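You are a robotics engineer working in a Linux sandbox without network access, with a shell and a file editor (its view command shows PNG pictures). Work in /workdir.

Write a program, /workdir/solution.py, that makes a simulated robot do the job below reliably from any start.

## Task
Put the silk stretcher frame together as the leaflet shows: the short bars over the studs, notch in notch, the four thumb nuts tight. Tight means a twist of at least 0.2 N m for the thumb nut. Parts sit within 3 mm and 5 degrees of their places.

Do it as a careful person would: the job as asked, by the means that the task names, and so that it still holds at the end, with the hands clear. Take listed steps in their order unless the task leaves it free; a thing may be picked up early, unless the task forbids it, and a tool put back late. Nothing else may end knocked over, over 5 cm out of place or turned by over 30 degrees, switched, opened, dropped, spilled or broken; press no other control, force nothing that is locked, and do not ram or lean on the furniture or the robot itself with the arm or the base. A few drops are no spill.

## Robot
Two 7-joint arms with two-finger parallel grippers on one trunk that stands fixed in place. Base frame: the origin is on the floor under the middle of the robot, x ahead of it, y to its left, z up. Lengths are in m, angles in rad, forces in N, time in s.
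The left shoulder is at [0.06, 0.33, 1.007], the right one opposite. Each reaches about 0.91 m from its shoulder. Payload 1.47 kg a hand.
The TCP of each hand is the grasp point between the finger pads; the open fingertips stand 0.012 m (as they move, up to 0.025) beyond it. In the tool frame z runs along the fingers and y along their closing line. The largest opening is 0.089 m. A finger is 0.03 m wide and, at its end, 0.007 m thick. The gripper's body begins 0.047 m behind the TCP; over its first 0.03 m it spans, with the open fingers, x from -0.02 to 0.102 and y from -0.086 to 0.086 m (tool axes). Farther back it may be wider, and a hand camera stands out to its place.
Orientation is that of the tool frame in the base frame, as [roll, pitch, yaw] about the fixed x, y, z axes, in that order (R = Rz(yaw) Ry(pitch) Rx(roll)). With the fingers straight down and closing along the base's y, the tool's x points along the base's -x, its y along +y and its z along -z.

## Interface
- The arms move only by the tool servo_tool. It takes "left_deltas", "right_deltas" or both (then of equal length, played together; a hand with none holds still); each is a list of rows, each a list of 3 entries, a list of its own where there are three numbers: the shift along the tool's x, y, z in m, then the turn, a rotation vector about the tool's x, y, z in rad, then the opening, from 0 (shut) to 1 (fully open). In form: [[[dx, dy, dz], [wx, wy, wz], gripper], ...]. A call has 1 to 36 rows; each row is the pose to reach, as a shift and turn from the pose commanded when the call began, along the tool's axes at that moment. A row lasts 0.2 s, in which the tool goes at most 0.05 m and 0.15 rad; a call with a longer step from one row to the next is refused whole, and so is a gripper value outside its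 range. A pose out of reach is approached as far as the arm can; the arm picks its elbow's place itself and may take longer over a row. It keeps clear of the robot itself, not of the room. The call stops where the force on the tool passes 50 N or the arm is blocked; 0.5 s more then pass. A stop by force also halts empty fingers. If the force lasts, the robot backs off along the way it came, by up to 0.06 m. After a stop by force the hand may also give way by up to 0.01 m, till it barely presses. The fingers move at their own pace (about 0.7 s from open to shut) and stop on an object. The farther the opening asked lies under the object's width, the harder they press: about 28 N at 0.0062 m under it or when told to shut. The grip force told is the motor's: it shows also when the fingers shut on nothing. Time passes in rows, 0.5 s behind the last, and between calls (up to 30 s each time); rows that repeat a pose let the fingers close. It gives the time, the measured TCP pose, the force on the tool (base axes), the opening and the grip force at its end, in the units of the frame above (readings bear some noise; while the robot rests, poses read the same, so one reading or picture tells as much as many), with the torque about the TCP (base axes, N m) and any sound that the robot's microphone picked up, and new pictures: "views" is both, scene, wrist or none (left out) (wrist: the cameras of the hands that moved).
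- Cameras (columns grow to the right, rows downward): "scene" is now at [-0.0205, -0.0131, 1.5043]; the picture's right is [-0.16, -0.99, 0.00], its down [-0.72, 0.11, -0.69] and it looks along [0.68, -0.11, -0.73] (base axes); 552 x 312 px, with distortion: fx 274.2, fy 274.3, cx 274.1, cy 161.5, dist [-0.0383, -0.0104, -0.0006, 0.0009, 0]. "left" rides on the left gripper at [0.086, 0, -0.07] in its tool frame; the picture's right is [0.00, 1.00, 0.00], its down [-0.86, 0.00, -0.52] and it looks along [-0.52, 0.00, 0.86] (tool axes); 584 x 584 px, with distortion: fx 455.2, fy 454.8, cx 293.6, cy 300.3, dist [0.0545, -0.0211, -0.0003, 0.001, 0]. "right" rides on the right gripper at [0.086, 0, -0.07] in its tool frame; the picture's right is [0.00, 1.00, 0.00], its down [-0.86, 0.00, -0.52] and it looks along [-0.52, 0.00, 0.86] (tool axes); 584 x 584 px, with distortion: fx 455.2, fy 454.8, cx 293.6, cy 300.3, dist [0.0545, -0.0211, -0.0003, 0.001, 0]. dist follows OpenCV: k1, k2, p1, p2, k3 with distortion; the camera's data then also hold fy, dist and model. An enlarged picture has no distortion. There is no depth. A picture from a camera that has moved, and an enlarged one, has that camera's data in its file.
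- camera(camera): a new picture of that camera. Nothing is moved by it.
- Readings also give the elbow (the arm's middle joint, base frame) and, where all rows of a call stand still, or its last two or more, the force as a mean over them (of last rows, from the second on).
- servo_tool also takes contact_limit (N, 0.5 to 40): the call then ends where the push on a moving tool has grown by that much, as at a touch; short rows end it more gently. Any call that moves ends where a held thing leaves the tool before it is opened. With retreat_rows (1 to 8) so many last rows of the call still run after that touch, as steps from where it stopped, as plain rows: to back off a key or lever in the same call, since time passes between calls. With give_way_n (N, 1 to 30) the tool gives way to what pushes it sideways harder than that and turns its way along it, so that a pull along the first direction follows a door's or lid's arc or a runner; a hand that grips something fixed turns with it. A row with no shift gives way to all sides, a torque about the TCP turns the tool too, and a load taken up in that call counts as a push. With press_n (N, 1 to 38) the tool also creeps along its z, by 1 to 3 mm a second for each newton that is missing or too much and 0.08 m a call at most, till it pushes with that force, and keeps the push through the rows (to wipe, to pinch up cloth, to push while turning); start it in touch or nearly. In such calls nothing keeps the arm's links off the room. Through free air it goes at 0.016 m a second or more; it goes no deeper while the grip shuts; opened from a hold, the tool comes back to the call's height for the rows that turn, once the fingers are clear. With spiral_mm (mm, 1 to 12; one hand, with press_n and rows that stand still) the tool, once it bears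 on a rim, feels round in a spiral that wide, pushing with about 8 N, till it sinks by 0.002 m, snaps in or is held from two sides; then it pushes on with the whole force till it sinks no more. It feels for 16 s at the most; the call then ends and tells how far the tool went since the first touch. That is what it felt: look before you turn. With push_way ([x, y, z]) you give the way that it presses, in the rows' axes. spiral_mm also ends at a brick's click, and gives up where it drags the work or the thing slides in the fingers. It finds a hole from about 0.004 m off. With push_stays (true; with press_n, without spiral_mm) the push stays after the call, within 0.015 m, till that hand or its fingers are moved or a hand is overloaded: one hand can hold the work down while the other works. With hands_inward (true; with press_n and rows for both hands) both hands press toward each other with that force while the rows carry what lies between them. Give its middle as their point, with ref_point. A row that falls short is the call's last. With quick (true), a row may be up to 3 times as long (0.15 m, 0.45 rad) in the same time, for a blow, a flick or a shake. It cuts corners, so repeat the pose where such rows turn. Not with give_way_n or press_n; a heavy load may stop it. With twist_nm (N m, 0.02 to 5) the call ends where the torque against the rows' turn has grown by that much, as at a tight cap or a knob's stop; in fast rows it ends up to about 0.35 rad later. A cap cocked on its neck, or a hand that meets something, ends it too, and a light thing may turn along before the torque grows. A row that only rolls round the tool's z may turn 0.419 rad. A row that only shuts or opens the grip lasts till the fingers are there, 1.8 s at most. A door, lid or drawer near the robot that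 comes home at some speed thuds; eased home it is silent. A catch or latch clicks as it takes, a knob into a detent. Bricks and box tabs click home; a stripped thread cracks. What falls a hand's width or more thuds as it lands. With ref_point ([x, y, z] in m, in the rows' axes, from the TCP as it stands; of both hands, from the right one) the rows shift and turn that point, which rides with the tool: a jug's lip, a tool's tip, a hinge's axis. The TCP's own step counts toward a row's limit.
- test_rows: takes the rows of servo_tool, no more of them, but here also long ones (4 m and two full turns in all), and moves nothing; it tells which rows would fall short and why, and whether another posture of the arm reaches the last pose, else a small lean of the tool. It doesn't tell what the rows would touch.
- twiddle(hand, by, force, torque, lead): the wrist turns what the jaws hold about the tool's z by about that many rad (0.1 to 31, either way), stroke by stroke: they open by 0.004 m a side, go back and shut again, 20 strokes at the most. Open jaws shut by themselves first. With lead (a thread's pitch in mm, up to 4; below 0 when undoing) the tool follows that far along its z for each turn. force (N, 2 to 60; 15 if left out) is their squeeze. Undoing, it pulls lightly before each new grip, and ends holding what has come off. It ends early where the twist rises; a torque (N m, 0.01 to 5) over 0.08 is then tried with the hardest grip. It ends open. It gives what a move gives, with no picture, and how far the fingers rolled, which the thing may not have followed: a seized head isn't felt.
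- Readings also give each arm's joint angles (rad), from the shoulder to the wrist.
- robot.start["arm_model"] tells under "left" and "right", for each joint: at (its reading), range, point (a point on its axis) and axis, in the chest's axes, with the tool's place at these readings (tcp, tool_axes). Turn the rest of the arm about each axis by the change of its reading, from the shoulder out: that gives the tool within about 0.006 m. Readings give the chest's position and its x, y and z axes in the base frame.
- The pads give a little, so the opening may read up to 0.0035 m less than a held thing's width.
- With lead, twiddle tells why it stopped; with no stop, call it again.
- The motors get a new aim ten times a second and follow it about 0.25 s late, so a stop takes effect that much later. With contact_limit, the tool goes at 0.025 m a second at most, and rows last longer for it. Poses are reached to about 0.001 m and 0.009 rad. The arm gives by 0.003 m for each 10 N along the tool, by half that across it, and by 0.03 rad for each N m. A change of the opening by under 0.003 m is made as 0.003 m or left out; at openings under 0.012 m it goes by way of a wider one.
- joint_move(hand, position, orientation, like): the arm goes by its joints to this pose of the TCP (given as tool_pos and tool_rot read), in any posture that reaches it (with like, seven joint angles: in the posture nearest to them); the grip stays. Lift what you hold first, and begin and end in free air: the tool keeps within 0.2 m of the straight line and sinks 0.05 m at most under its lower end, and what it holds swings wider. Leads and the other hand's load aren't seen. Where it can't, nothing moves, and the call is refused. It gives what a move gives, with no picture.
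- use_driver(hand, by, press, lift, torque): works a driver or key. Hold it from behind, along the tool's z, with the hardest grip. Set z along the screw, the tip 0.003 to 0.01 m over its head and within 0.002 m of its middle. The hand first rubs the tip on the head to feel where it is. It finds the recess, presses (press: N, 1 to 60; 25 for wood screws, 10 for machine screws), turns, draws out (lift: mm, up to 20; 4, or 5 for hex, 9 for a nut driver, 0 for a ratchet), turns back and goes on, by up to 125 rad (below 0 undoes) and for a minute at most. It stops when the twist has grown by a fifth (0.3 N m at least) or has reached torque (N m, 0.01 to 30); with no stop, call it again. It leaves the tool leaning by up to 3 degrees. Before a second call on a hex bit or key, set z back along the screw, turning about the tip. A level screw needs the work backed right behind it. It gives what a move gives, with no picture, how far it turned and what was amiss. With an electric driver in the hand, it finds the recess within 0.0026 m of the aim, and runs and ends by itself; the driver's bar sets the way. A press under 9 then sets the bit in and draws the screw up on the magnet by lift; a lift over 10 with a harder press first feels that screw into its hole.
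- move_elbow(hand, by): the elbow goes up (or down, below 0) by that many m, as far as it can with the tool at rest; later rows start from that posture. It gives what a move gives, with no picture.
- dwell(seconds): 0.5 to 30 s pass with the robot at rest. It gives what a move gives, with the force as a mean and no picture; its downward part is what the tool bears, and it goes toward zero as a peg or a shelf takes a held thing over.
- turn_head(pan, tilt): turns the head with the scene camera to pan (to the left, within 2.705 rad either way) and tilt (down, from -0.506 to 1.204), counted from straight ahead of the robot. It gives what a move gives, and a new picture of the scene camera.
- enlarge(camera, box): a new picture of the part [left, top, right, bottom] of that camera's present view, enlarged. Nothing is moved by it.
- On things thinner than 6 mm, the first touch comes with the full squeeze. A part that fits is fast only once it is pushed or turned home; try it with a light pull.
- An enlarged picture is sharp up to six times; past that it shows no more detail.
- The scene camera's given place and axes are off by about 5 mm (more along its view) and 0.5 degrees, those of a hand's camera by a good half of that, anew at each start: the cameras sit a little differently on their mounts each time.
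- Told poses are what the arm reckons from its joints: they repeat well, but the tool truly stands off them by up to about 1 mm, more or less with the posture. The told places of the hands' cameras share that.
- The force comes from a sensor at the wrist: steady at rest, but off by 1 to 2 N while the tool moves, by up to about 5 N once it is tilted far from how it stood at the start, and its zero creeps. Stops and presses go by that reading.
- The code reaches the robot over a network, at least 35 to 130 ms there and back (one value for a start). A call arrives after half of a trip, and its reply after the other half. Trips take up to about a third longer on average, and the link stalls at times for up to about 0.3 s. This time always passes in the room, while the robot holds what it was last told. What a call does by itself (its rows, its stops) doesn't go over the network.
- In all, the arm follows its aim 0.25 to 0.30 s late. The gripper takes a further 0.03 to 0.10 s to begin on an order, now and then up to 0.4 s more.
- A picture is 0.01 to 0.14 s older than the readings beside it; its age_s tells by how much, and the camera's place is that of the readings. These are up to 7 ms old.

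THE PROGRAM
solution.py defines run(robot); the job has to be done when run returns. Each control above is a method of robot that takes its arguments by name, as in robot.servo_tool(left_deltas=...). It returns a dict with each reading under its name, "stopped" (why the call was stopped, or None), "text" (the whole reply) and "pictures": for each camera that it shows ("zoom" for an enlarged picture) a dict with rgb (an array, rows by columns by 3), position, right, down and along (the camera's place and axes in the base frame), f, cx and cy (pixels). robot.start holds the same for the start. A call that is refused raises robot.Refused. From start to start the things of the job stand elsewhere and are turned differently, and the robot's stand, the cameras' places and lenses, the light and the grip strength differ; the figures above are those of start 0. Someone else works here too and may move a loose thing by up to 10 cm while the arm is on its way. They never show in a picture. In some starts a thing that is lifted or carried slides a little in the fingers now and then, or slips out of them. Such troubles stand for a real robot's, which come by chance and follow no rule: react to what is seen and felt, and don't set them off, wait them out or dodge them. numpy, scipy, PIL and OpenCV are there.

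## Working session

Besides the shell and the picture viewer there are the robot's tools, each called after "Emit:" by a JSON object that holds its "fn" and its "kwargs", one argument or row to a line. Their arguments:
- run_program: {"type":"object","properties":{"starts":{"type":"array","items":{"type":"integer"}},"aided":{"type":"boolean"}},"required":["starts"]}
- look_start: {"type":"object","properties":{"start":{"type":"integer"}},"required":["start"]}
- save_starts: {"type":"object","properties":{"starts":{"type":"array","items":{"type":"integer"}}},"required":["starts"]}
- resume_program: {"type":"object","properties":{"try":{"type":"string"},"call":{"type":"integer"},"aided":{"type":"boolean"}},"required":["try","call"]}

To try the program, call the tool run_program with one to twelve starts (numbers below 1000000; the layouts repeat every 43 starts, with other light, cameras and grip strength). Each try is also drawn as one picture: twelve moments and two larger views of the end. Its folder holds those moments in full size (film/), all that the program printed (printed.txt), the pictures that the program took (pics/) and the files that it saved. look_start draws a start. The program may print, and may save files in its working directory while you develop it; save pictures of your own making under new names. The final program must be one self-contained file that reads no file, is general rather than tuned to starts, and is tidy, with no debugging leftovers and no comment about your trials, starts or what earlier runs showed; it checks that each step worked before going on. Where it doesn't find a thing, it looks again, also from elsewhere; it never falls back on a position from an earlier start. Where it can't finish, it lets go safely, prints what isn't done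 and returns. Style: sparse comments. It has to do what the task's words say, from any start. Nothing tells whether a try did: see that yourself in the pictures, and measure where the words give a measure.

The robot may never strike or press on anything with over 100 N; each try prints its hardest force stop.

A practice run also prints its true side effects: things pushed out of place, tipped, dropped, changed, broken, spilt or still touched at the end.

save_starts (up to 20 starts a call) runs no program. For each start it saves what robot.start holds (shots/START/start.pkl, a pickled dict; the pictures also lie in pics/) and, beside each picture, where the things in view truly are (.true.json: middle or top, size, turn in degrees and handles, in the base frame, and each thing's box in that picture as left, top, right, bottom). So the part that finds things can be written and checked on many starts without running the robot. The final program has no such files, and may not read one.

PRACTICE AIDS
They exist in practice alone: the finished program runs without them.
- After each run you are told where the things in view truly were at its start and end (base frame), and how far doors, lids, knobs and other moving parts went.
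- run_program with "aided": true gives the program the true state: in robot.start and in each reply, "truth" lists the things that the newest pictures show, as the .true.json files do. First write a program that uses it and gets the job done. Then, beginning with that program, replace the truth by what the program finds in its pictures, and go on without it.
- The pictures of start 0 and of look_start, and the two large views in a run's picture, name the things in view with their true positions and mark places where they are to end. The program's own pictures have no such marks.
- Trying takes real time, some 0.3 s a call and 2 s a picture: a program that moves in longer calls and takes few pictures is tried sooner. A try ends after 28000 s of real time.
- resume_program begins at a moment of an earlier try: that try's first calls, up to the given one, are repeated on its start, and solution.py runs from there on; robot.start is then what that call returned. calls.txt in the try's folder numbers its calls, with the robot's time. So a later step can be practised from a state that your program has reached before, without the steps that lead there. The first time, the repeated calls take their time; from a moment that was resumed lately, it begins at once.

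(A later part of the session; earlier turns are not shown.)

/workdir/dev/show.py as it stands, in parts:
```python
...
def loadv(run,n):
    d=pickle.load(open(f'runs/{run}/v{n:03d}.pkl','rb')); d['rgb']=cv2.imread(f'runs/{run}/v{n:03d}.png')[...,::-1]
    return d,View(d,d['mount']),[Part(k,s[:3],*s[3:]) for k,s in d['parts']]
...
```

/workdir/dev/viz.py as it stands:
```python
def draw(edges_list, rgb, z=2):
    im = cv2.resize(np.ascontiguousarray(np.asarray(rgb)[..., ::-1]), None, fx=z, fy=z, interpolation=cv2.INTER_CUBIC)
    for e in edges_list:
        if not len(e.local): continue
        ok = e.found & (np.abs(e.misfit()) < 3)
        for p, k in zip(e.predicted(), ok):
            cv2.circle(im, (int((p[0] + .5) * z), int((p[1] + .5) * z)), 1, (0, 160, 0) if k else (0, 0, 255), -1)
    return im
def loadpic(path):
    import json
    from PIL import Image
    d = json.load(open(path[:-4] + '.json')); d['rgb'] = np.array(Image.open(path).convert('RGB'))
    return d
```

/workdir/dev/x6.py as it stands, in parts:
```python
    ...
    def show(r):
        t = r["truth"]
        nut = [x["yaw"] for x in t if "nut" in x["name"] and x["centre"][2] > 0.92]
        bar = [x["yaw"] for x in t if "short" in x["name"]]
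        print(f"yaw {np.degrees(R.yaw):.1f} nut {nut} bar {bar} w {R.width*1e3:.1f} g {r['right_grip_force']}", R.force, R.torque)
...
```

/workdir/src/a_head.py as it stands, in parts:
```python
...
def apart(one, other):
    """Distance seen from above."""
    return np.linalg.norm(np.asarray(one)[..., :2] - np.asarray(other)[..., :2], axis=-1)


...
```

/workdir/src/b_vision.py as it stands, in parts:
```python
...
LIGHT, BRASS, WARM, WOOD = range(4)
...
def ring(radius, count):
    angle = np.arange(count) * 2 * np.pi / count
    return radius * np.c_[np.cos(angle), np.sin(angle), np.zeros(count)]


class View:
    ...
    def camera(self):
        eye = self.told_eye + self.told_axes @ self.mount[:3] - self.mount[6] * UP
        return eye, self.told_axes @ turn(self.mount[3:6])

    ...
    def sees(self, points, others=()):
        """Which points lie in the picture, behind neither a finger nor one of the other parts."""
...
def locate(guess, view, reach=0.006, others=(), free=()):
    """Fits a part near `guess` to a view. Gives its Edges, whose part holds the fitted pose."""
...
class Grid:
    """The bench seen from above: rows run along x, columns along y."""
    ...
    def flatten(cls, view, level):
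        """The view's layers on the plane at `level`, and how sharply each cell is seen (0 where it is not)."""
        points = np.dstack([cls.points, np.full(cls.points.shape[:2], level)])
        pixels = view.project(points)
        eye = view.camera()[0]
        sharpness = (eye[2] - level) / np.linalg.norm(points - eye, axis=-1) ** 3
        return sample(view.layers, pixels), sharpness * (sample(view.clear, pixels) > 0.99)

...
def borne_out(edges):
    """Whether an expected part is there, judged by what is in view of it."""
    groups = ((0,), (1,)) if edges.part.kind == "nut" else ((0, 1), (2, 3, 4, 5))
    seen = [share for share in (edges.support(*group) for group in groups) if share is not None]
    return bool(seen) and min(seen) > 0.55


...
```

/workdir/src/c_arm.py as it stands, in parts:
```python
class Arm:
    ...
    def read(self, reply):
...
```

```bash
cd /workdir && cat src/e_job.py && cat src/z_dev.py
```

```text
def rolls(start, end, opening):
    """Rows that set the grip and then roll the hand about its own axis, following the thread."""
    angles = np.linspace(start, end, int(np.ceil(abs(end - start) / 0.4)) + 1)
    return [[[0.0, 0.0, angle * THREAD_LEAD], [0.0, 0.0, angle], opening / FULL_OPENING] for angle in angles.tolist()]


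def misplacement(bar, target):
    """How far a long bar's studs are from the target's; a shift along the bar counts less."""
    gaps = [(nearest(bar.joints(), stud) - stud) @ target.axes() for stud in target.joints()]
    return np.abs(np.array(gaps) * [0.35, 1.0, 0.0]).max()


class Job:
    def __init__(self, robot):
        self.arms = [Arm(robot, "left"), Arm(robot, "right")]
        self.board = Board([View(picture, self.arms[0].mount) for picture in robot.start["pictures"].values()])
        self.planner = self.site = None
        self.parts, self.tight = [], []

    # What is known

    def of(self, kind):
        return [part for part in self.parts if part.kind == kind]

    def studs(self):
        return np.array([stud for bar in self.of("long") for stud in bar.joints()]).reshape(-1, 3)

    def is_mounted(self, part):
        """Whether a short bar or a nut sits on the studs."""
        holes = part.joints() if part.kind == "short" else [part.pos]
        return part.kind != "long" and all((apart(self.studs(), hole) < 0.005).any() for hole in holes)

    def mounted(self, kind):
        return [part for part in self.of(kind) if self.is_mounted(part)]

    def loose(self, kind):
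        return without(self.of(kind), *self.mounted(kind))

    def frame(self):
        return self.of("long") + self.mounted("short") + self.mounted("nut")

    def seat_near(self, point):
        """The place of the short bar at this end of the long bars."""
        one, other = (nearest(bar.joints(), point) for bar in self.of("long"))
        return Part("short", (one + other) / 2, np.arctan2(*(one - other)[1::-1]))

    def partner_of(self, bar):
        """The place of the other long bar."""
        places = np.array([bar.point(0.0, way * 2 * HOLE_AT) for way in (1, -1)])
        return Part("long", nearest(places, self.site.centre), bar.yaw)

    def report(self):
        shorts, nuts = len(self.mounted("short")), sum(nut in self.tight for nut in self.mounted("nut"))
        return f"{2 - shorts} short bars are not seated and {4 - nuts} thumb nuts are not tight"

    # Moving about

    def route(self, arm, pos, yaw, lean=0.0):
        """Moves the hand over the parts, drawn back from the leaflet while it turns or goes far."""
        def drawn_back(point):
            return np.minimum(point, [self.board.front + 0.15, np.inf, np.inf])

        pos = np.asarray(pos, float)
        yaw = arm.unwound(pos, yaw)
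        arm.rise_to(TRAVEL)
        if arm.is_twisted() and not arm.load:
            note("twisted", arm.name, arm.pos, arm.joints)  # DEV
            start, end, side = (np.array([self.board.front + 0.04, y, 0.22]) for y in (arm.pos[1], pos[1], arm.side * 0.3))
            arm.go((drawn_back(arm.pos), arm.yaw, arm.lean), (start, arm.yaw, 0.0))
            arm.untwist(end, yaw) or arm.untwist(side, arm.yaw_for(side, 0.0))
        poses = [(pos, yaw, lean)]
        if abs(yaw - arm.yaw) > 0.3 or apart(pos, arm.pos) > 0.06:
            poses = [(drawn_back(arm.pos), arm.yaw, arm.lean), (drawn_back(pos), yaw, lean)] + poses
        arm.go(*poses, step=0.03 if arm.load else 0.045)

    def park(self, arm):
        pos = np.array([0.3, arm.side * 0.52, 0.2])
        if apart(arm.pos, pos) > 0.02:
            self.route(arm, pos, arm.yaw_for(pos, np.clip(arm.wrist_angle(arm.pos, arm.yaw), -1.5, 1.5)))

    def travel(self, arm, pos, yaw, lean=0.0):
        """Like route, with the other hand out of the way unless it holds the frame."""
        for other in without(self.arms, arm):
            if other.opening:
                self.park(other)
        self.route(arm, pos, yaw, lean)

    # Looking

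    def tour(self, stations):
        """Pictures of the bench from (ahead of its edge, outward, height, wrist) stations of both hands."""
        views = []
        for arm in sorted(self.arms, key=lambda arm: arm.side * arm.pos[1]):
            arm.opening = FULL_OPENING
            for ahead, outward, height, wrist in stations:
                pos = np.array([self.board.front + ahead, arm.side * outward, height])
                if arm.spare_reach(pos) > 0.005:
                    self.travel(arm, pos, arm.yaw_for(pos, arm.side * wrist))
                    views.append(arm.look())
        return views

    def survey(self):
        """Finds all parts, from more places if need be, and calibrates the cameras on them."""
        views = self.tour([(0.07, 0.3, 0.25, -2.6), (0.07, 0.11, 0.25, -2.6)])
        if not self.planner:
            self.board = Board(views)
        found = identify(views, self.board, self.parts)
        if len(found) < sum(COUNT.values()):
            views += self.tour([(0.13, 0.02, 0.2, -2.3), (0.15, 0.22, 0.2, -2.6), (0.12, 0.44, 0.22, 2.6)])
            found = identify(views, self.board, self.parts)
        note("survey", len(views), *[f"{part.kind[0]}{np.round(part.state[:4] * 1e3).astype(int)}" for part in found])  # DEV
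        self.parts = found
        if len(found) < sum(COUNT.values()):
            raise Setback("not all parts are to be seen")
        if not self.planner:
            for arm in sorted(self.arms, key=lambda arm: arm.side * arm.pos[1]):
                self.calibrate(arm)
            self.board = Board(views)
            self.planner = Planner(self.arms, self.board)

    def calibrate(self, arm):
        """Finds how the camera sits on the hand by turning it over the parts."""
        marks = np.vstack([part.pos if part.kind == "nut" else part.joints() for part in self.parts])
        spots = [np.array([self.board.front + 0.13, y, 0.12]) for y in np.arange(-0.4, 0.41, 0.02)]
        spot = max((spot for spot in spots if arm.spare_reach(spot) > 0.03 and arm.side * spot[1] > -0.15),
                   key=lambda spot: np.exp(-(apart(marks, spot) / 0.14) ** 2).sum())
        way = np.copysign(1.0, arm.wrist_angle(arm.pos, arm.yaw))
        views = []
        for wrist, lean in ((2.2, 0.0), (0.8, 0.0), (0.0, 0.5), (-0.8, 0.0), (-2.2, 0.0)):
            self.travel(arm, spot, arm.yaw_for(spot, way * wrist), lean)
            views.append(arm.look())
        before = arm.mount.copy()
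        matches = [edges for edges in calibrate(self.parts, views) if (edges.support() or 0) > 0.75]
        note("calibrated", arm.name, arm.mount * 1e3, len(matches))  # DEV
        if sum(any(edges.view is view for edges in matches) for view in views) < 4:
            arm.mount[:] = before
            raise Setback(f"the {arm.name} camera could not be calibrated")

    def expect(self, part, view, reach=0.007, free=()):
        """The part as the view shows it, where it should be."""
        edges = locate(part, view, reach, without(self.parts, part), free)
        note("expect", part.kind, (edges.part.state - part.state) * 1e3, shares(edges))  # DEV
        if not borne_out(edges):
            raise Setback(f"a {NAME[part.kind]} is not where it should be")
        return edges.part

    def measure_joint(self, bar, point, view):
        """Measures a bar of the frame at its joint near `point`, and takes the rest of the frame along."""
        joint = nearest(self.expect(bar, view).joints(), point)
        shift = joint - nearest(bar.joints(), point)
        for part in self.frame():
            part.state[:3] += shift
        return joint

    def measure_load(self, arm, view):
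        """Follows any slide of the held part since it was taken."""
        part = arm.load
        seen = self.expect(part, view, 0.005, (Z, PITCH))
        seen.state[:3] -= arm.axes @ arm.fit_error[:3]
        seen.state[PITCH] -= arm.fit_error[3]
        if abs(seen.pos[2] - part.pos[2]) < 0.001 and abs(seen.pitch - part.pitch) < (0.03 if part.kind == "nut" else 0.012):
            seen = self.expect(part, view, 0.005)
        else:
            note("SLID")  # DEV
        part.state[:] = seen.state
        arm.hold(part)

    def inspect(self, arm, bars):
        """Measures these bars from above the site."""
        arm.opening = FULL_OPENING
        self.travel(arm, *self.site.viewpoint)
        view = arm.look()
        for bar in bars:
            bar.state[:] = self.expect(bar, view).state
        return view

    # Taking and putting

    def close_on(self, arm, part, stance, shift=0.0, lean=0.0):
        yaw = stance.yaw
        arm.opening = LOOK_OPENING
        self.travel(arm, [*grip_point(part, yaw, shift, lean)[:2], TRAVEL], yaw, lean)
        part.state[:] = self.expect(part, arm.look()).state
        if part.kind != "nut":
            yaw += wrap(part.yaw - yaw, np.pi)
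        pos = grip_point(part, yaw, shift, lean)
        yaw = arm.unwound(pos, yaw)
        arm.opening = 2 * (HALF_WIDTH + np.clip(stance.space - 0.003, 0.0025, 0.007))
        arm.go((pos + 0.03 * UP, yaw, lean), step=0.012)
        if arm.lower((pos, yaw, lean), step=0.004) > 0.003:
            raise Setback(f"the fingers met something beside a {NAME[part.kind]}")
        arm.set_opening(0.0)
        note("closed", arm.name, part.kind, f"w {arm.width * 1e3:.1f}", arm.reply[arm.name + "_grip_force"], (arm.pos - pos) * 1e3, arm.joints)  # DEV
        if not 0.022 < arm.width < 0.031:
            raise Setback(f"the fingers did not close on the {NAME[part.kind]}")

    def take(self, plan):
        note("take", plan.arm.name, plan.part.kind, plan.part.pos * 1e3, "->", plan.target.pos * 1e3, f"cost {plan.cost:.1f} shift {plan.shift} lean {plan.lean} space {plan.pick.space:.3f}")  # DEV
        arm, part = plan.arm, plan.part
        self.close_on(arm, part, plan.pick, plan.shift, plan.lean)
        arm.hold(part)
        view = arm.look()
        part.state[:] = self.expect(part, view, 0.004).state
        arm.hold(part)
        # The part still lies on the bench, so any height or tilt that a free fit finds is the fit's own error.
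        error = locate(part, view, 0.0, (), (Z, PITCH)).part.state - part.state
        arm.fit_error = np.r_[error[:3] @ arm.axes, error[PITCH]]

    def carry(self, arm, target, yaw, aside=0.0):
        """Brings the held part over the target, or so far aside, and gives the picture from there."""
        pos, yaw, lean = arm.pose_for(target, yaw)
        self.travel(arm, [*(pos + aside * heading(yaw))[:2], TRAVEL], yaw, lean)
        view = arm.look()
        self.measure_load(arm, view)
        return view

    def put_down(self, arm, target):
        arm.go(arm.pose_for(target, arm.yaw, 0.032), step=0.012)
        gap = arm.lower(arm.pose_for(target, arm.yaw), 0.002, step=0.003)
        note("put", f"{gap * 1e3:.1f}")  # DEV
        if gap > 0.005:
            raise Setback(f"something is in the way of the {NAME[target.kind]}")

    def let_go(self, arm, gap=0.005):
        part = arm.load
        arm.release(gap)
        if part:
            part.state[[Z, PITCH]] = 0.0
        arm.rise_to(TRAVEL)

    def set_aside(self, part, goals, depth=0):
        """Moves a part to a free spot; a neighbour that leaves no room for the fingers goes first."""
        site = self.site if self.loose("short") else None
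        plan = self.planner.detour(part, goals, self.parts, site)
        if not np.isfinite(plan.cost):
            raise Setback(f"a {NAME[part.kind]} is out of reach")
        if plan.cost >= NO_WAY:
            movable = without(self.parts, part, *(self.frame() if self.mounted("short") else ()))
            neighbour = min(movable, key=lambda other: other.distance(part.rim()).min(), default=None)
            if depth > 1 or not neighbour:
                raise Setback(f"a {NAME[part.kind]} is hemmed in")
            return self.set_aside(neighbour, self.site.targets(neighbour.kind), depth + 1)
        self.take(plan)
        self.carry(plan.arm, plan.target, plan.place.yaw)
        self.put_down(plan.arm, plan.target)
        self.let_go(plan.arm)

    def plan_delivery(self, movers, targets):
        """A direct move of one of the parts to one of the targets, after detours if there is none."""
        for _ in range(4):
            plan = self.planner.delivery(movers, targets, self.parts)
            if plan:
                return plan
            self.set_aside(min(movers, key=lambda part: self.planner.ease(part, self.parts)), [target.pos for target in targets])
        raise Setback(f"a {NAME[movers[0].kind]} cannot be brought to its place")

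    def feel_onto_studs(self, arm, target, above, force):
        """Lowers the held part, trying places round the aim till it sinks over the studs."""
        for offset in (np.zeros(3), *ring(0.0013, 6), *ring(0.0026, 7)):
            if offset.any():
                arm.rise_to(arm.pose_for(target, arm.yaw, above)[0][2])
                self.measure_load(arm, arm.look())
            pos, yaw, lean = arm.pose_for(target, arm.yaw)
            arm.go((pos + offset + above * UP, yaw, lean), step=0.01)
            gap = arm.lower((pos + offset, yaw, lean), 0.004, force)
            note("feel", target.kind, offset[:2] * 1e3, (arm.load.pos - target.pos) * 1e3, arm.reply[arm.name + "_force"])  # DEV
            if gap < 0.002:
                return gap
        raise Setback(f"the {NAME[target.kind]} does not go over its stud")

    # The leaflet's steps

    def clear_site(self):
        for _ in range(10):
            blockers = [part for part in self.loose("short") + self.loose("nut") if self.site.blocked_by(part)]
            if not blockers:
                return
            part = min(blockers, key=lambda part: self.planner.ease(part, self.parts))
            self.set_aside(part, self.site.targets(part.kind))
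        raise Setback("the place for the frame does not get clear")

    def lay_long_bars(self):
        """Lays the long bars side by side, as far apart as the holes of the short bars."""
        for attempt in range(9):
            bars = self.of("long")
            laid = [bar for bar in bars if any(lane.distance(bar.joints()).max() < -0.004 and apart(lane.pos, bar.pos) < 0.012
                                               for lane in self.site.lanes)]
            if laid:
                options = [self.planner.delivery(without(bars, bar), [self.partner_of(bar)], self.parts) for bar in laid]
                plan = min(filter(None, options), key=lambda plan: plan.cost, default=None)
                plan = plan or self.plan_delivery(without(bars, laid[0]), [self.partner_of(laid[0])])
                self.inspect(plan.arm, laid)
                plan = plan._replace(target=self.partner_of(without(bars, plan.part)[0]))
                note("pair", f"{misplacement(plan.part, plan.target) * 1e3:.2f}")  # DEV
                if len(laid) == 2 and misplacement(plan.part, plan.target) < 0.0009 + 0.0001 * attempt:
                    return
            else:
                plan = self.plan_delivery(bars, self.site.lanes)
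            arm = plan.arm
            self.take(plan)
            if plan.part not in laid:
                self.carry(arm, plan.target, plan.place.yaw)
                self.put_down(arm, plan.target)
            if laid:
                self.slide_to(arm, plan.target)
            self.let_go(arm)
        raise Setback("the long bars do not come to lie parallel")

    def slide_to(self, arm, target):
        """Slides the held bar on the bench till the arm's readings put its studs at the target's."""
        for _ in range(3):
            pos, yaw, _ = arm.pose_for(target, arm.yaw)
            arm.go((np.array([*pos[:2], arm.pos[2]]), yaw, arm.lean), step=0.004)
            note("slide", f"{misplacement(arm.load, target) * 1e3:.2f}")  # DEV
            if misplacement(arm.load, target) < 0.0006:
                return

    def seat_short_bar(self):
        seats = [self.seat_near(end.pos) for end in self.site.ends]
        seats = [seat for seat in seats if all(apart(seat.pos, bar.pos) > 0.05 for bar in self.mounted("short"))]
        plan = self.plan_delivery(self.loose("short"), seats)
        arm, bar = plan.arm, plan.part
        self.take(plan)
        view = self.carry(arm, plan.target, plan.place.yaw)
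        near, far = sorted(self.of("long"), key=lambda long: long.distance(view.camera()[0]))
        self.measure_joint(near, plan.target.pos, view)
        self.feel_onto_studs(arm, self.seat_near(plan.target.pos), 0.024, 8.0)
        self.let_go(arm)
        seen = self.expect(bar, arm.look(), 0.003, (Z, PITCH))
        if seen.joints()[:, 2].max() > 0.005 or not self.is_mounted(seen):
            raise Setback("a short bar does not sit in its notches")

    def start_nut(self):
        free = [stud for stud in self.studs() if all(apart(stud, nut.pos) > 0.01 for nut in self.mounted("nut"))]
        plan = self.plan_delivery(self.loose("nut"), [Part("nut", stud + THREAD_START * UP) for stud in free])
        arm, nut, stud = plan.arm, plan.part, plan.target.pos
        self.take(plan)
        view = self.carry(arm, plan.target, arm.yaw_for(stud, 1.5), 0.04)
        stud = self.measure_joint(min(self.of("long"), key=lambda bar: bar.distance(stud)), stud, view)
        target = Part("nut", stud + THREAD_START * UP)
        arm.go(arm.pose_for(target, arm.yaw, 0.02), step=0.02)
        if self.feel_onto_studs(arm, target, 0.009, 3.0) < -0.003:
            raise Setback("a thumb nut missed its stud")
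        arm.load = None
        arm.servo(rolls(0.0, 3.0, 0.0))
        arm.release()
        arm.rise_to(TRAVEL + 0.01)
        nut.state[:] = self.expect(nut, arm.look(), 0.004).state
        nut.state[PITCH] = 0.0

    def hold_frame(self, arm):
        bar = max(self.mounted("short"), key=lambda bar: arm.side * bar.pos[1])
        self.close_on(arm, bar, self.planner.stance(arm, bar, 0.0, 0.0, without(self.parts, bar)))

    def tighten(self, arm, nut):
        """Screws a nut down stroke by stroke, and pulls it tight."""
        arm.opening = LOOK_OPENING
        above = np.array([*nut.pos[:2], TRAVEL + 0.01])
        self.travel(arm, above, arm.yaw_for(above, -1.5))
        views = [arm.look()]
        arm.go((above, arm.yaw_for(above, 1.5), 0.0))
        views.append(arm.look())
        fits = [locate(nut, view, 0.007) for view in views]
        if not all(map(borne_out, fits)):
            raise Setback("a thumb nut is not on its stud")
        for edges in fits:
            edges.part = nut
        adjust(fits, [([(nut.state, index)], 0.01) for index in (X, Y, Z)], 8)
        note("nut at", nut.pos * 1e3, [shares(edges) for edges in fits])  # DEV
        pos = np.array([*nut.pos[:2], HEIGHT["short"] + 0.005 + TIP_LENGTH])
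        start = pos, arm.yaw_for(pos, 1.5), 0.0
        arm.opening = STROKE_OPENING
        if arm.lower(start, step=0.004) > 0.003:
            raise Setback("the fingers met something beside a thumb nut")
        for _ in range(12):
            resisted = arm.servo(2 * (rolls(0.0, 3.0, 0.0) + rolls(3.0, 0.0, STROKE_OPENING)), twist_nm=0.1)
            note("strokes", (arm.pos - pos) * 1e3, f"wrist {arm.wrist_angle(arm.pos, arm.yaw):.2f}", arm.torque, arm.reply[arm.name + "_force"], arm.reply["stopped"])  # DEV
            if resisted and self.pull_tight(arm, start):
                break
        else:
            raise Setback("a thumb nut does not get tight")
        arm.rise_to(TRAVEL + 0.01)
        nut.state[Z] = HEIGHT["short"]
        seen = self.expect(nut, arm.look(), 0.005)
        if apart(seen.pos, nut.pos) > 0.0018:
            raise Setback("a thumb nut has stuck above the bar")
        self.tight.append(nut)

    def pull_tight(self, arm, start):
        """Turns on in small steps, reading the twist at rest; ends open at `start`. Gives whether it is tight."""
        arm.set_opening(STROKE_OPENING)
        arm.go(start)
        slack = arm.torque[2]
        arm.set_opening(0.0)
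        twists = []
        while len(twists) < 36 and not (twists and max(twists) > TWIST_WANTED):
            arm.servo([arm.row(spin=[0.0, 0.0, 0.03])])
            twists.append(arm.torque[2] - slack)
        note("twists", np.array(twists), f"w {arm.width * 1e3:.1f}")  # DEV
        arm.set_opening(STROKE_OPENING)
        arm.go(start)
        return max(twists) > TWIST_NEEDED

    def tighten_nuts(self):
        """Each hand tightens the nuts on its side while the other keeps the frame from turning."""
        for arm, helper in itertools.permutations(self.arms):
            nuts = sorted(self.of("nut"), key=lambda nut: -arm.side * nut.pos[1])[:2]
            nuts = without(nuts, *self.tight)
            if nuts:
                self.hold_frame(helper)
                for nut in nuts:
                    self.tighten(arm, nut)
                self.let_go(helper)

    def assemble(self):
        if not dev_resumed():  # DEV
            self.survey()  # DEV
        self.survey()  # FINAL
        if not self.site:
            self.site = self.planner.choose_site(self.parts)
            note("site", self.site.centre * 1e3, f"front {self.board.front:.3f} cost {self.planner.site_cost(self.site, self.parts):.1f}")  # DEV
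        while self.loose("short"):
            dev_mark(self)  # DEV
            self.clear_site()
            self.lay_long_bars()
            self.seat_short_bar()
        while self.loose("nut"):
            dev_mark(self)  # DEV
            self.start_nut()
        dev_mark(self)  # DEV
        if SKIP_TIGHTEN: return  # DEV
        self.tighten_nuts()

    def free_hands(self):
        """Sets down whatever is held and lifts the hands clear of the parts."""
        for arm in self.arms:
            if arm.load and arm.load.pos[2] > 0.005:
                for spot in itertools.islice(self.planner.spots(arm.load, self.parts, self.site), 0, 600, 20):
                    stance = self.planner.stance(arm, spot, 0.0, 0.0, without(self.parts, arm.load))
                    if arm.load and stance.cost < 5:
                        try:
                            self.travel(arm, *arm.pose_for(spot, stance.yaw, 0.05))
                            self.put_down(arm, spot)
                            break
                        except Setback as setback:
                            print(f"Setback: {setback}.")
            self.let_go(arm)


def run(robot):
    job = Job(robot)
    dev_start(job, robot)  # DEV
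    for _ in range(12):
        try:
            job.assemble()
            print("The frame is together and its four thumb nuts are tight.")
            break
        except (Setback, robot.Refused) as setback:
            print(f"Setback: {setback}.")
            dev_setback(job, setback)  # DEV
            job.free_hands()
            dev_mark(job)  # DEV
    else:
        print(f"Not done: {job.report()}.")
    for arm in sorted(job.arms, key=lambda arm: -arm.side * arm.pos[1]):
        job.park(arm)


import pickle, time as _time
np.set_printoptions(precision=2, suppress=True, linewidth=250)
_DEV = {"job": None, "n": 0, "setbacks": 0, "t0": _time.time()}
MAX_SETBACKS = 4
SKIP_TIGHTEN = False
_RESUME, _RESURVEY = None, False


def note(*words):
    job = _DEV["job"]
    t = max(arm.reply["time_s"] for arm in job.arms) if job else 0
    with open("notes.txt", "a") as f:
        print(f"{t:6.1f} c{_DEV.get('calls', 0)}", *words, file=f)


def shares(edges):
    return "/".join("-" if s is None else f"{s:.2f}" for s in map(edges.support, range(2 if edges.part.kind == "nut" else 6)))


def keep(picture, arm):
    _DEV["n"] += 1
    name = f"v{_DEV['n']:03d}"
    job = _DEV["job"]
    cv2.imwrite(name + ".png", np.asarray(picture["rgb"])[..., ::-1])
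    pickle.dump(dict({k: v for k, v in picture.items() if k != "rgb"}, mount=arm.mount.copy(), arm=arm.name, pos=arm.pos, yaw=arm.yaw,
                     parts=[(p.kind, p.state.copy()) for p in job.parts]), open(name + ".pkl", "wb"))
    return name


class _Counting:
    def __init__(self, robot):
        self._robot = robot

    def __getattr__(self, name):
        thing = getattr(self._robot, name)
        if name in ("start", "Refused"):
            return thing

        def call(**kw):
            _DEV["calls"] = _DEV.get("calls", 0) + 1
            reply = thing(**kw)
            for line in reply.get("text", "").splitlines():
                if "sound" in line or "heard" in line or "thud" in line or "crack" in line:
                    note("SOUND", line)
            if reply.get("stopped") and "by as much as was asked" not in reply["stopped"] and "torque grew" not in reply["stopped"]:
                note("STOPPED", reply["stopped"])
            return reply
        return call


def dev_start(job, robot):
    _DEV["job"] = job
    for arm in job.arms:
        arm.robot = _Counting(robot)
    if _RESUME:
        import base64, zlib
        d = pickle.loads(zlib.decompress(base64.b64decode(_RESUME)))
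        _DEV["calls"] = d["calls"]
        _DEV["resumed"] = not _RESURVEY
        for arm, state in zip(job.arms, d["arms"]):
            arm.__dict__.update(state)
        job.board.__dict__.update(d["board"])
        job.parts = [Part(k, s[:3], *s[3:]) for k, s in d["parts"]]
        job.tight = [job.parts[i] for i in d["tight"]]
        job.site = d["site"] and Site(*d["site"])
        job.planner = Planner(job.arms, job.board) if d["site"] else None


def dev_resumed():
    return _DEV.pop("resumed", False)


def dev_mark(job):
    d = dict(calls=_DEV.get("calls", 0), board={k: np.float32(v) if np.ndim(v) else v for k, v in job.board.__dict__.items()},
             arms=[{k: v for k, v in arm.__dict__.items() if k not in ("robot", "reply", "load")} for arm in job.arms],
             parts=[(p.kind, p.state.copy()) for p in job.parts], tight=[i for i, p in enumerate(job.parts) if p in job.tight],
             site=job.site and tuple(job.site.centre[:2]))
    pickle.dump(d, open(f"state_{d['calls']}.pkl", "wb"))
    note("mark")


def dev_setback(job, setback):
    note("SETBACK", setback)
    _DEV["setbacks"] += 1
    if _DEV["setbacks"] > MAX_SETBACKS:
        raise SystemExit("too many setbacks")
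```

```bash
cd /workdir && cat dev/t7.py dev/show.py dev/ed.py dev/sum.sh && grep -n "" runs/020_start33/notes.txt | sed -n '95,175p' | cut -c1-220
```

```text
exec(open('dev/show.py').read().split("if __name__")[0])
vs=[loadv('020_start33',n) for n in (54,62,63)]
def crop(d,v,fits,P,z=7,size=420):
    p=v.project(P[None])[0]
    M=np.array([[z,0,size/2-z*p[0]],[0,z,size/2-z*p[1]]])
    im=cv2.warpAffine(np.ascontiguousarray(d['rgb'][...,::-1]),M,(size,size),flags=cv2.INTER_CUBIC)
    for e in fits:
        ok=e.found&(np.abs(e.misfit())<3)
        for q,k in zip(e.predicted(),ok): cv2.circle(im,tuple((M@np.r_[q,1]).round().astype(int).tolist()),2,(0,160,0) if k else (0,0,255),-1)
    return im
if __name__=='__main__':
  for COLLAR_HEIGHT,COLLAR_RADIUS,COLLAR_BORE in itertools.product((0.004,0.005,0.006),(0.0075,0.008,0.0085),(0.0034,0.0038)):
    nut=Part('nut',[0,0,0],0,np.pi).rest_at([0.521,-0.352,0])
    fits=[locate(nut,v,0.008) for d,v,_ in vs]
    print(COLLAR_HEIGHT,COLLAR_RADIUS,COLLAR_BORE,[(np.round([e.support(g) or -1 for g in range(3)],2).tolist()) for e in fits],np.ptp([e.part.pos for e in fits],axis=0)*1e3)
"""show.py run out n [n...]: draws the fits of the recorded parts in these pictures"""
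import sys,pickle,glob
exec(open('src/a_head.py').read()+open('src/b_vision.py').read()+open('dev/viz.py').read())
np.set_printoptions(precision=2,suppress=True,linewidth=200)
def loadv(run,n):
    d=pickle.load(open(f'runs/{run}/v{n:03d}.pkl','rb')); d['rgb']=cv2.imread(f'runs/{run}/v{n:03d}.png')[...,::-1]
    return d,View(d,d['mount']),[Part(k,s[:3],*s[3:]) for k,s in d['parts']]
if __name__=='__main__':
    run=sys.argv[1]; ims=[]
    for n in map(int,sys.argv[2:]):
        d,v,parts=loadv(run,n)
        fits=[locate(p,v,0.005,without(parts,p)) for p in parts]
        im=draw(fits,d['rgb'],2 if len(sys.argv)==3 else 1.2 if len(sys.argv)<=6 else 1)
        cv2.putText(im,str(n),(4,16),0,0.5,(0,0,255),1); ims.append(im)
    cols=1 if len(ims)==1 else 2 if len(ims)<=4 else 3
    while len(ims)%cols: ims.append(ims[0]*0)
    cv2.imwrite('dev/m.png',np.vstack([np.hstack(ims[i:i+cols]) for i in range(0,len(ims),cols)]))
def sub(path,old,new):
    s=open(path).read(); assert s.count(old)==1,(path,old,s.count(old)); open(path,'w').write(s.replace(old,new))
H,V,A,P,J,Z=('src/a_head.py','src/b_vision.py','src/c_arm.py','src/d_plan.py','src/e_job.py','src/z_dev.py')
#!/bin/bash
# short digest of the runs NNN
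for d in /workdir/runs/$1_*; do echo "== $(basename $d)"; grep -E "SETBACK|SLID|SOUND|STOPPED|stop |refused|survey ([^4]|4.{0,120}$)" $d/notes.txt | cut -c1-${2:-220}
echo "  takes $(grep -c ' take ' $d/notes.txt) feels: $(grep ' feel ' $d/notes.txt | sed -E 's/.*feel (.)[a-z]* \[[^]]*\] \[ *[^ ]+ +[^ ]+ +([^] ]+) *\].*/\1\2/' | tr '\n' ' ') pairs: $(grep ' pair ' $d/notes.txt | awk '{print $4}' | tr '\n' ' ') untw $(grep -c untwisted $d/notes.txt)"
grep ' twists ' $d/notes.txt | sed -E 's/.*(.{18})\] (w.*)/ \1 \2;/' | tr -d '\n'; echo; done
95: 243.3 c131 expect long [-0.24  0.17  0.   -0.07  0.  ] 1.00/1.00/1.00/0.95/1.00/1.00
96: 243.3 c131 pair 0.88
97: 243.3 c131 take left short [564.25 195.19   0.  ] -> [568.65 114.59   0.  ] cost 0.0 shift 0 lean 0.0 space 0.039
98: 250.6 c134 pic v038
99: 250.6 c134 expect short [ 0.49 -0.03  0.    0.61  0.  ] 1.00/1.00/-/-/1.00/0.35
100: 255.5 c137 closed left short w 28.1 28.3 [-0.25 -0.74  0.47] [ 0.02  0.21  0.26  1.89 -0.06  1.04  0.31]
101: 255.5 c138 pic v039
102: 255.5 c138 expect short [-1.02 -1.29  0.    4.81  0.  ] 0.85/0.88/-/-/0.36/0.95
103: 259.1 c141 pic v040
104: 259.1 c141 expect short [ 0.01  0.1  -0.6  -0.06  2.54] 0.48/0.92/-/-/1.00/0.95
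105: 259.1 c141 expect short [ 0.11  0.13  0.   -0.66  0.  ] 0.48/0.92/-/-/0.45/1.00
106: 259.1 c141 expect long [-1.09 -0.44  0.    0.63  0.  ] 1.00/1.00/-/1.00/-/-
107: 264.3 c143 feel short [0. 0.] [-0.03 -0.55 -0.11] [-1.5, 0.1, 5.0]
108: 267.3 c146 pic v041
109: 267.3 c146 expect short [-0.    0.72  0.27  1.68  7.04] 1.00/1.00/-/-/-/-
110: 267.3 c146 mark
111: 274.8 c149 pic v042
112: 274.8 c149 expect long [0.89 0.13 0.   0.01 0.  ] 1.00/1.00/0.97/0.74/1.00/0.47
113: 274.8 c149 expect long [ 1.23 -0.02  0.   -1.22  0.  ] 1.00/1.00/1.00/0.50/1.00/0.89
114: 274.8 c149 pair 0.68
115: 274.8 c149 take right short [ 507.58 -276.62    0.  ] -> [ 568.54 -115.8     0.  ] cost 0.1 shift 0 lean 0.0 space 0.038
116: 278.0 c151 pic v043
117: 278.0 c151 expect short [-0.45  0.61  0.    0.41  0.  ] 0.98/1.00/-/1.00/0.95/1.00
118: 282.7 c154 closed right short w 28.1 28.0 [-0.18 -0.14 -0.04] [ 0.52 -0.02 -0.4   2.18 -0.01  0.98 -0.91]
119: 282.7 c155 pic v044
120: 282.7 c155 expect short [-0.24 -0.25  0.    0.93  0.  ] 1.00/0.85/-/-/1.00/0.95
121: 287.4 c158 pic v045
122: 287.4 c158 expect short [-0.04 -0.09 -0.55  1.18  1.17] 0.85/0.94/-/-/1.00/0.90
123: 287.4 c158 expect short [ 0.17 -0.09  0.    0.86  0.  ] 0.82/0.94/-/-/0.44/0.90
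124: 287.4 c158 expect long [0.02 0.56 0.   0.35 0.  ] 1.00/1.00/1.00/-/-/-
125: 292.6 c160 feel short [0. 0.] [0.35 0.35 3.61] [-0.4, -0.2, -0.1]
126: 293.8 c162 pic v046
127: 293.8 c162 expect short [-0.18  0.08 -3.98  1.17  5.65] 1.00/1.00/-/-/0.90/1.00
128: 293.8 c162 SLID
129: 298.6 c164 feel short [1.3 0. ] [ 1.41  0.01 -0.25] [-1.6, -0.4, 4.7]
130: 301.6 c167 pic v047
131: 301.6 c167 expect short [-0.    0.03  0.33 -0.1   5.82] 1.00/1.00/-/-/-/-
132: 301.6 c167 mark
133: 301.6 c167 take right nut [ 548.66 -345.32    0.  ] -> [ 633.94 -115.06   23.5 ] cost 0.0 shift 0 lean 0.0 space 0.027
134: 304.4 c169 pic v048
135: 304.4 c169 expect nut [-0.61  0.37  0.    0.    0.  ] 1.00/1.00
136: 309.4 c172 closed right nut w 26.8 27.8 [-0.02  0.12 -0.22] [ 0.47  0.11 -0.52  2.03  0.07  1.01 -0.08]
137: 309.4 c173 pic v049
138: 309.4 c173 expect nut [-0.5  0.2  0.   0.   0. ] 1.00/1.00
139: 315.5 c176 pic v050
140: 315.5 c176 expect nut [ 0.15 -0.59  0.07  0.   -3.91] 0.85/1.00
141: 315.5 c176 expect nut [ 0.16 -0.61  0.    0.    0.  ] 0.85/1.00
142: 315.5 c176 expect long [0.09 0.02 0.   1.13 0.  ] 1.00/1.00/1.00/-/0.89/-
143: 320.1 c179 feel nut [0. 0.] [-0.01 -0.    0.2 ] [0.2, -0.2, 0.1]
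144: 324.9 c183 pic v051
145: 324.9 c183 expect nut [-0.55  1.58  0.    0.    0.  ] 1.00/1.00
146: 324.9 c183 mark
147: 324.9 c183 take right nut [ 567.14 -409.62    0.  ] -> [503.87 114.6   23.5 ] cost 0.0 shift 0 lean 0.0 space 0.099
148: 327.9 c185 pic v052
149: 327.9 c185 expect nut [-0.76  0.44  0.    0.    0.  ] 1.00/1.00
150: 332.6 c188 closed right nut w 25.2 28.3 [ 0.65 -0.25  0.08] [ 0.62  0.25 -0.84  1.93  0.22  1.05 -0.05]
151: 332.6 c189 pic v053
152: 332.6 c189 expect nut [-0.54  0.26  0.    0.    0.  ] 0.79/1.00
153: 334.4 c191 STOPPED stopped in row 6 (right hand): the held thing left the tool; the commanded pose is now the measured one
154: 336.1 c191 SETBACK the thumb nut slipped out of the fingers
155: 339.1 c194 mark
156: 345.7 c197 pic v054
157: 348.1 c199 pic v055
158: 360.8 c203 pic v056
159: 363.1 c205 pic v057
160: 367.2 c207 pic v058
161: 369.6 c209 pic v059
162: 381.1 c213 pic v060
163: 381.1 c213 twisted left [0.56 0.44 0.22] [ 0.59  0.21 -0.94  1.43  0.17  1.59  2.48]
164: 385.0 c215 untwisted left [0.48 0.52 0.22] [-0.32 -0.05 -0.1   1.65 -0.01  1.54  1.75]
165: 391.6 c218 pic v061
166: 393.9 c220 pic v062
167: 405.4 c224 pic v063
168: 405.4 c224 survey 10 n[ 634 -113   24 5003] s[ 570 -114    0 3149] n[ 474 -196    0 3406] s[ 567  115    0 3156] n[ 693 -432    0  -67] l[ 632    0    0 4713] l[ 505    0    0 4717]
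169: 405.4 c224 SETBACK not all parts are to be seen
170: 410.4 c226 mark
171: 410.4 c226 twisted right [ 0.56 -0.44  0.22] [ 0.8   0.3  -1.24  1.44  0.28  1.6   2.4 ]
172: 418.8 c228 untwisted right [ 0.48 -0.3   0.22] [ 0.27 -0.19 -0.17  1.8  -0.03  1.52 -2.57]
173: 419.8 c230 pic v064
174: 422.1 c232 pic v065
175: 436.6 c236 pic v066
```

View /workdir/start0/pics/000_scene.png

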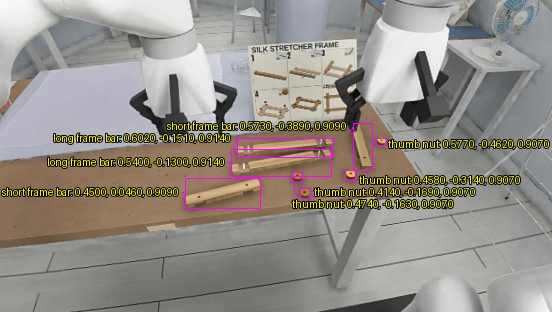

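```bash
cd /workdir && tail -n 22 runs/020_start31/notes.txt | cut -c1-250; ls runs/020_start31/state_* runs/020_start33/state_*; python dev/show.py 020_start33 54 55 62 63
```

```text
 435.8 c231 take left nut [621.61 164.08   0.  ] -> [584.32  67.2   23.5 ] cost 0.0 shift 0 lean 0.0 space 0.038
 443.5 c234 pic v068
 443.5 c234 expect nut [ 0.04 -0.22  0.    0.    0.  ] 1.00/1.00
 448.6 c237 closed left nut w 26.7 28.1 [ 0.4  -0.05  0.89] [ 0.06  0.43  0.28  1.59 -0.13  1.13 -0.68]
 448.6 c238 pic v069
 448.6 c238 expect nut [0.28 0.21 0.   0.   0.  ] 1.00/1.00
 455.4 c241 pic v070
 455.4 c241 expect nut [-0.2   0.01 -0.21  0.   -2.99] 0.94/1.00
 455.4 c241 expect nut [-0.07  0.24  0.    0.    0.  ] 0.98/1.00
 455.4 c241 expect long [-0.25  1.26  0.   -1.07  0.  ] 1.00/1.00/-/1.00/-/1.00
 460.2 c244 feel nut [0. 0.] [-0.03  0.01  0.72] [0.8, 0.0, 0.1]
 465.3 c248 pic v071
 465.3 c248 expect nut [-0.01 -1.15  0.    0.    0.  ] 0.77/1.00
 465.3 c248 mark
 465.3 c248 take left nut [474.29 137.52   0.  ] -> [ 455.37 -162.9    23.5 ] cost 0.0 shift 0 lean 0.0 space 0.015
 467.9 c250 pic v072
 467.9 c250 expect nut [-0.02 -0.41  0.    0.    0.  ] 1.00/1.00
 473.2 c253 closed left nut w 26.7 28.1 [ 0.2  -0.32  0.3 ] [-0.11 -0.    0.55  2.15  0.    0.99 -0.87]
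 473.2 c254 pic v073
 473.2 c254 expect nut [0.17 0.47 0.   0.   0.  ] 1.00/1.00
 475.1 c256 STOPPED stopped in row 13 (left hand): the held thing left the tool; the commanded pose is now the measured one
 478.2 c256 SETBACK the thumb nut slipped out of the fingers
runs/020_start31/state_102.pkl
runs/020_start31/state_117.pkl
runs/020_start31/state_126.pkl
runs/020_start31/state_159.pkl
runs/020_start31/state_176.pkl
runs/020_start31/state_194.pkl
runs/020_start31/state_204.pkl
runs/020_start31/state_214.pkl
runs/020_start31/state_231.pkl
runs/020_start31/state_248.pkl
runs/020_start31/state_33.pkl
runs/020_start31/state_40.pkl
runs/020_start31/state_51.pkl
runs/020_start31/state_92.pkl
runs/020_start33/state_146.pkl
runs/020_start33/state_167.pkl
runs/020_start33/state_183.pkl
runs/020_start33/state_194.pkl
runs/020_start33/state_226.pkl
runs/020_start33/state_259.pkl
runs/020_start33/state_34.pkl
runs/020_start33/state_89.pkl
runs/020_start33/state_99.pkl
```

View /workdir/dev/m.png

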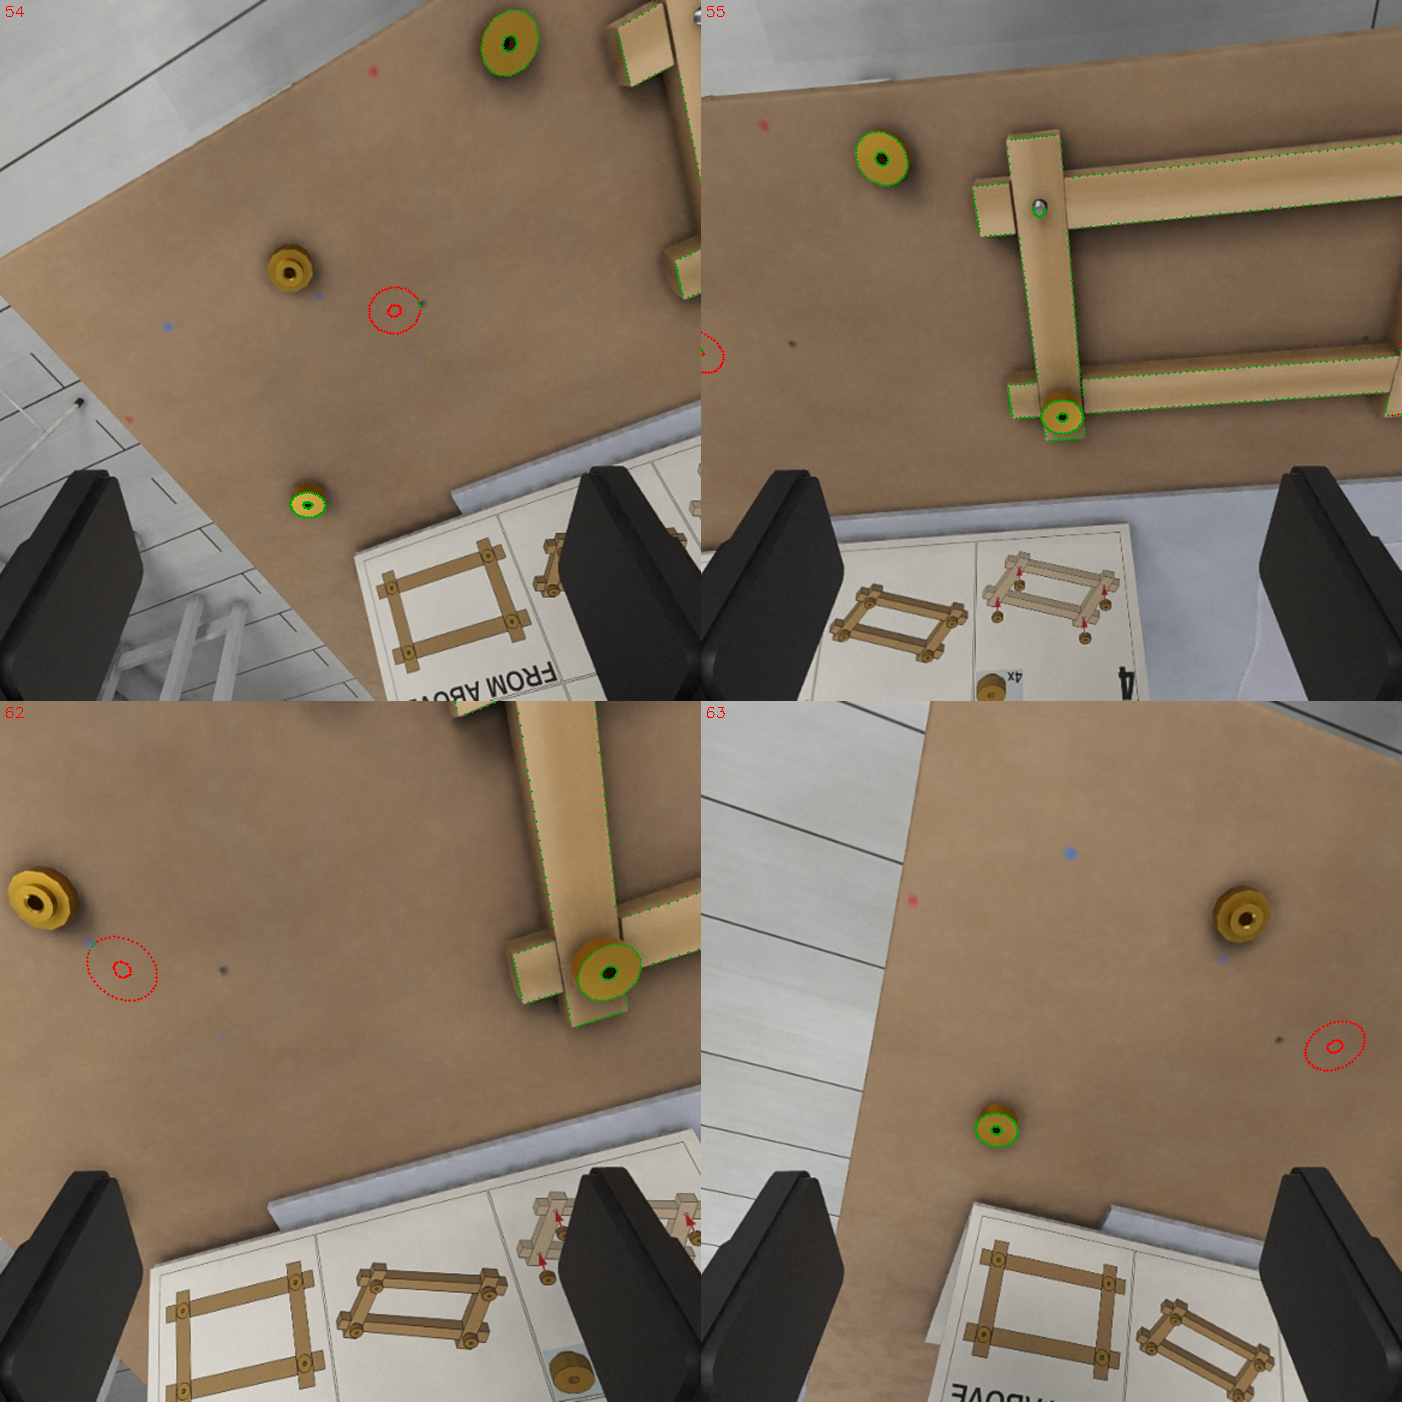

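```bash
cd /workdir && ls runs | tr '\n' ' ' && cat > dev/t8.py <<'EOF'
exec(open('dev/show.py').read().split("if __name__")[0])
import os
radius = np.hypot(*np.mgrid[-11:12, -11:12]) * Grid.STEP
def mean(image, low, high):
    band = (radius >= low) & (radius < high)
    return cv2.filter2D(image, -1, band / band.sum())
lows=[]
for run in sorted(os.listdir('runs')):
    if run[:3] not in ('019','020'): continue
    T=[];F=[]
    for f in sorted(glob.glob(f'runs/{run}/v*.pkl'))[4:]:
        n=int(f[-7:-4]); d,v,parts=loadv(run,n)
        if len(parts)<8: continue
        L,sh=Grid.flatten(v,0.012)
        sat=np.ascontiguousarray(L[...,BRASS]/(L[...,LIGHT]+20))
        sc=mean(sat,0.003,0.011)
        eye=v.camera()[0]
        mask=np.ones(sc.shape,bool)
        for p in parts:
            if p.kind!='nut': continue
            q=eye+(p.middle-eye)*(0.012-eye[2])/(p.middle[2]-eye[2])
            dd=apart(Grid.points,q); mask&=dd>0.03
            if v.sees(p.middle+ring(0.016,8)).all() and p.pos[2]<0.03 and borne_out(locate(p,v,0.004)):
                T.append((sc[dd<0.008].max(),n)); 
        xs=[p.pos[0] for p in parts]
        mask&=(Grid.points[...,0]<max(xs)+0.03)
        F.append(((sc*mask).max(),n))
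    T.sort();F.sort()
    print(run,len(T),'true low',[(round(float(a),2),n) for a,n in T[:5]],'median',round(float(T[len(T)//2][0]),2),'false',[(round(float(a),2),n) for a,n in F[-6:]],'median',round(float(F[len(F)//2][0]),2))
EOF
python dev/t8.py
```

```text
004_start33 005_start0 006_start0 007_start0 008_start0 008_start10 008_start2 008_start20 008_start28 008_start31 008_start33 008_start34 009_start5 010_start5 011_start5 012_start5 013_start5 014_start5 015_start5 016_start5 017_start5 018_start0 018_start5 019_start0 019_start5 020_start10 020_start2 020_start27 020_start31 020_start33 020_start34 019_start0 44 true low [(0.45, 59), (0.47, 13), (0.48, 61), (0.49, 13), (0.49, 64)] median 0.72 false [(0.42, 44), (0.42, 49), (0.42, 57), (0.43, 46), (0.43, 68), (0.46, 69)] median 0.37
019_start5 37 true low [(0.51, 23), (0.54, 35), (0.55, 58), (0.56, 57), (0.62, 57)] median 0.75 false [(0.41, 45), (0.42, 57), (0.43, 10), (0.44, 41), (0.45, 37), (0.47, 49)] median 0.38
020_start10 48 true low [(0.38, 8), (0.4, 13), (0.5, 17), (0.57, 47), (0.65, 31)] median 0.74 false [(0.45, 49), (0.48, 45), (0.48, 17), (0.52, 39), (0.74, 59), (0.75, 58)] median 0.36
020_start2 28 true low [(0.61, 11), (0.69, 9), (0.73, 58), (0.73, 48), (0.74, 10)] median 0.76 false [(0.47, 31), (0.5, 24), (0.59, 27), (0.76, 29), (0.77, 49), (0.77, 48)] median 0.39
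020_start27 14 true low [(0.7, 5), (0.72, 10), (0.72, 46), (0.72, 38), (0.73, 50)] median 0.74 false [(0.4, 49), (0.41, 23), (0.43, 50), (0.45, 37), (0.47, 41), (0.48, 45)] median 0.36
020_start31 45 true low [(0.44, 65), (0.46, 17), (0.47, 22), (0.47, 50), (0.52, 63)] median 0.73 false [(0.41, 65), (0.41, 66), (0.45, 56), (0.45, 70), (0.75, 60), (0.75, 61)] median 0.37
020_start33 30 true low [(0.63, 12), (0.68, 48), (0.68, 20), (0.69, 13), (0.71, 18)] median 0.76 false [(0.4, 32), (0.41, 43), (0.47, 50), (0.76, 63), (0.77, 54), (0.78, 62)] median 0.38
020_start34 22 true low [(0.38, 8), (0.62, 33), (0.63, 59), (0.68, 39), (0.69, 40)] median 0.75 false [(0.42, 51), (0.43, 9), (0.44, 43), (0.45, 41), (0.48, 47), (0.55, 58)] median 0.37
```

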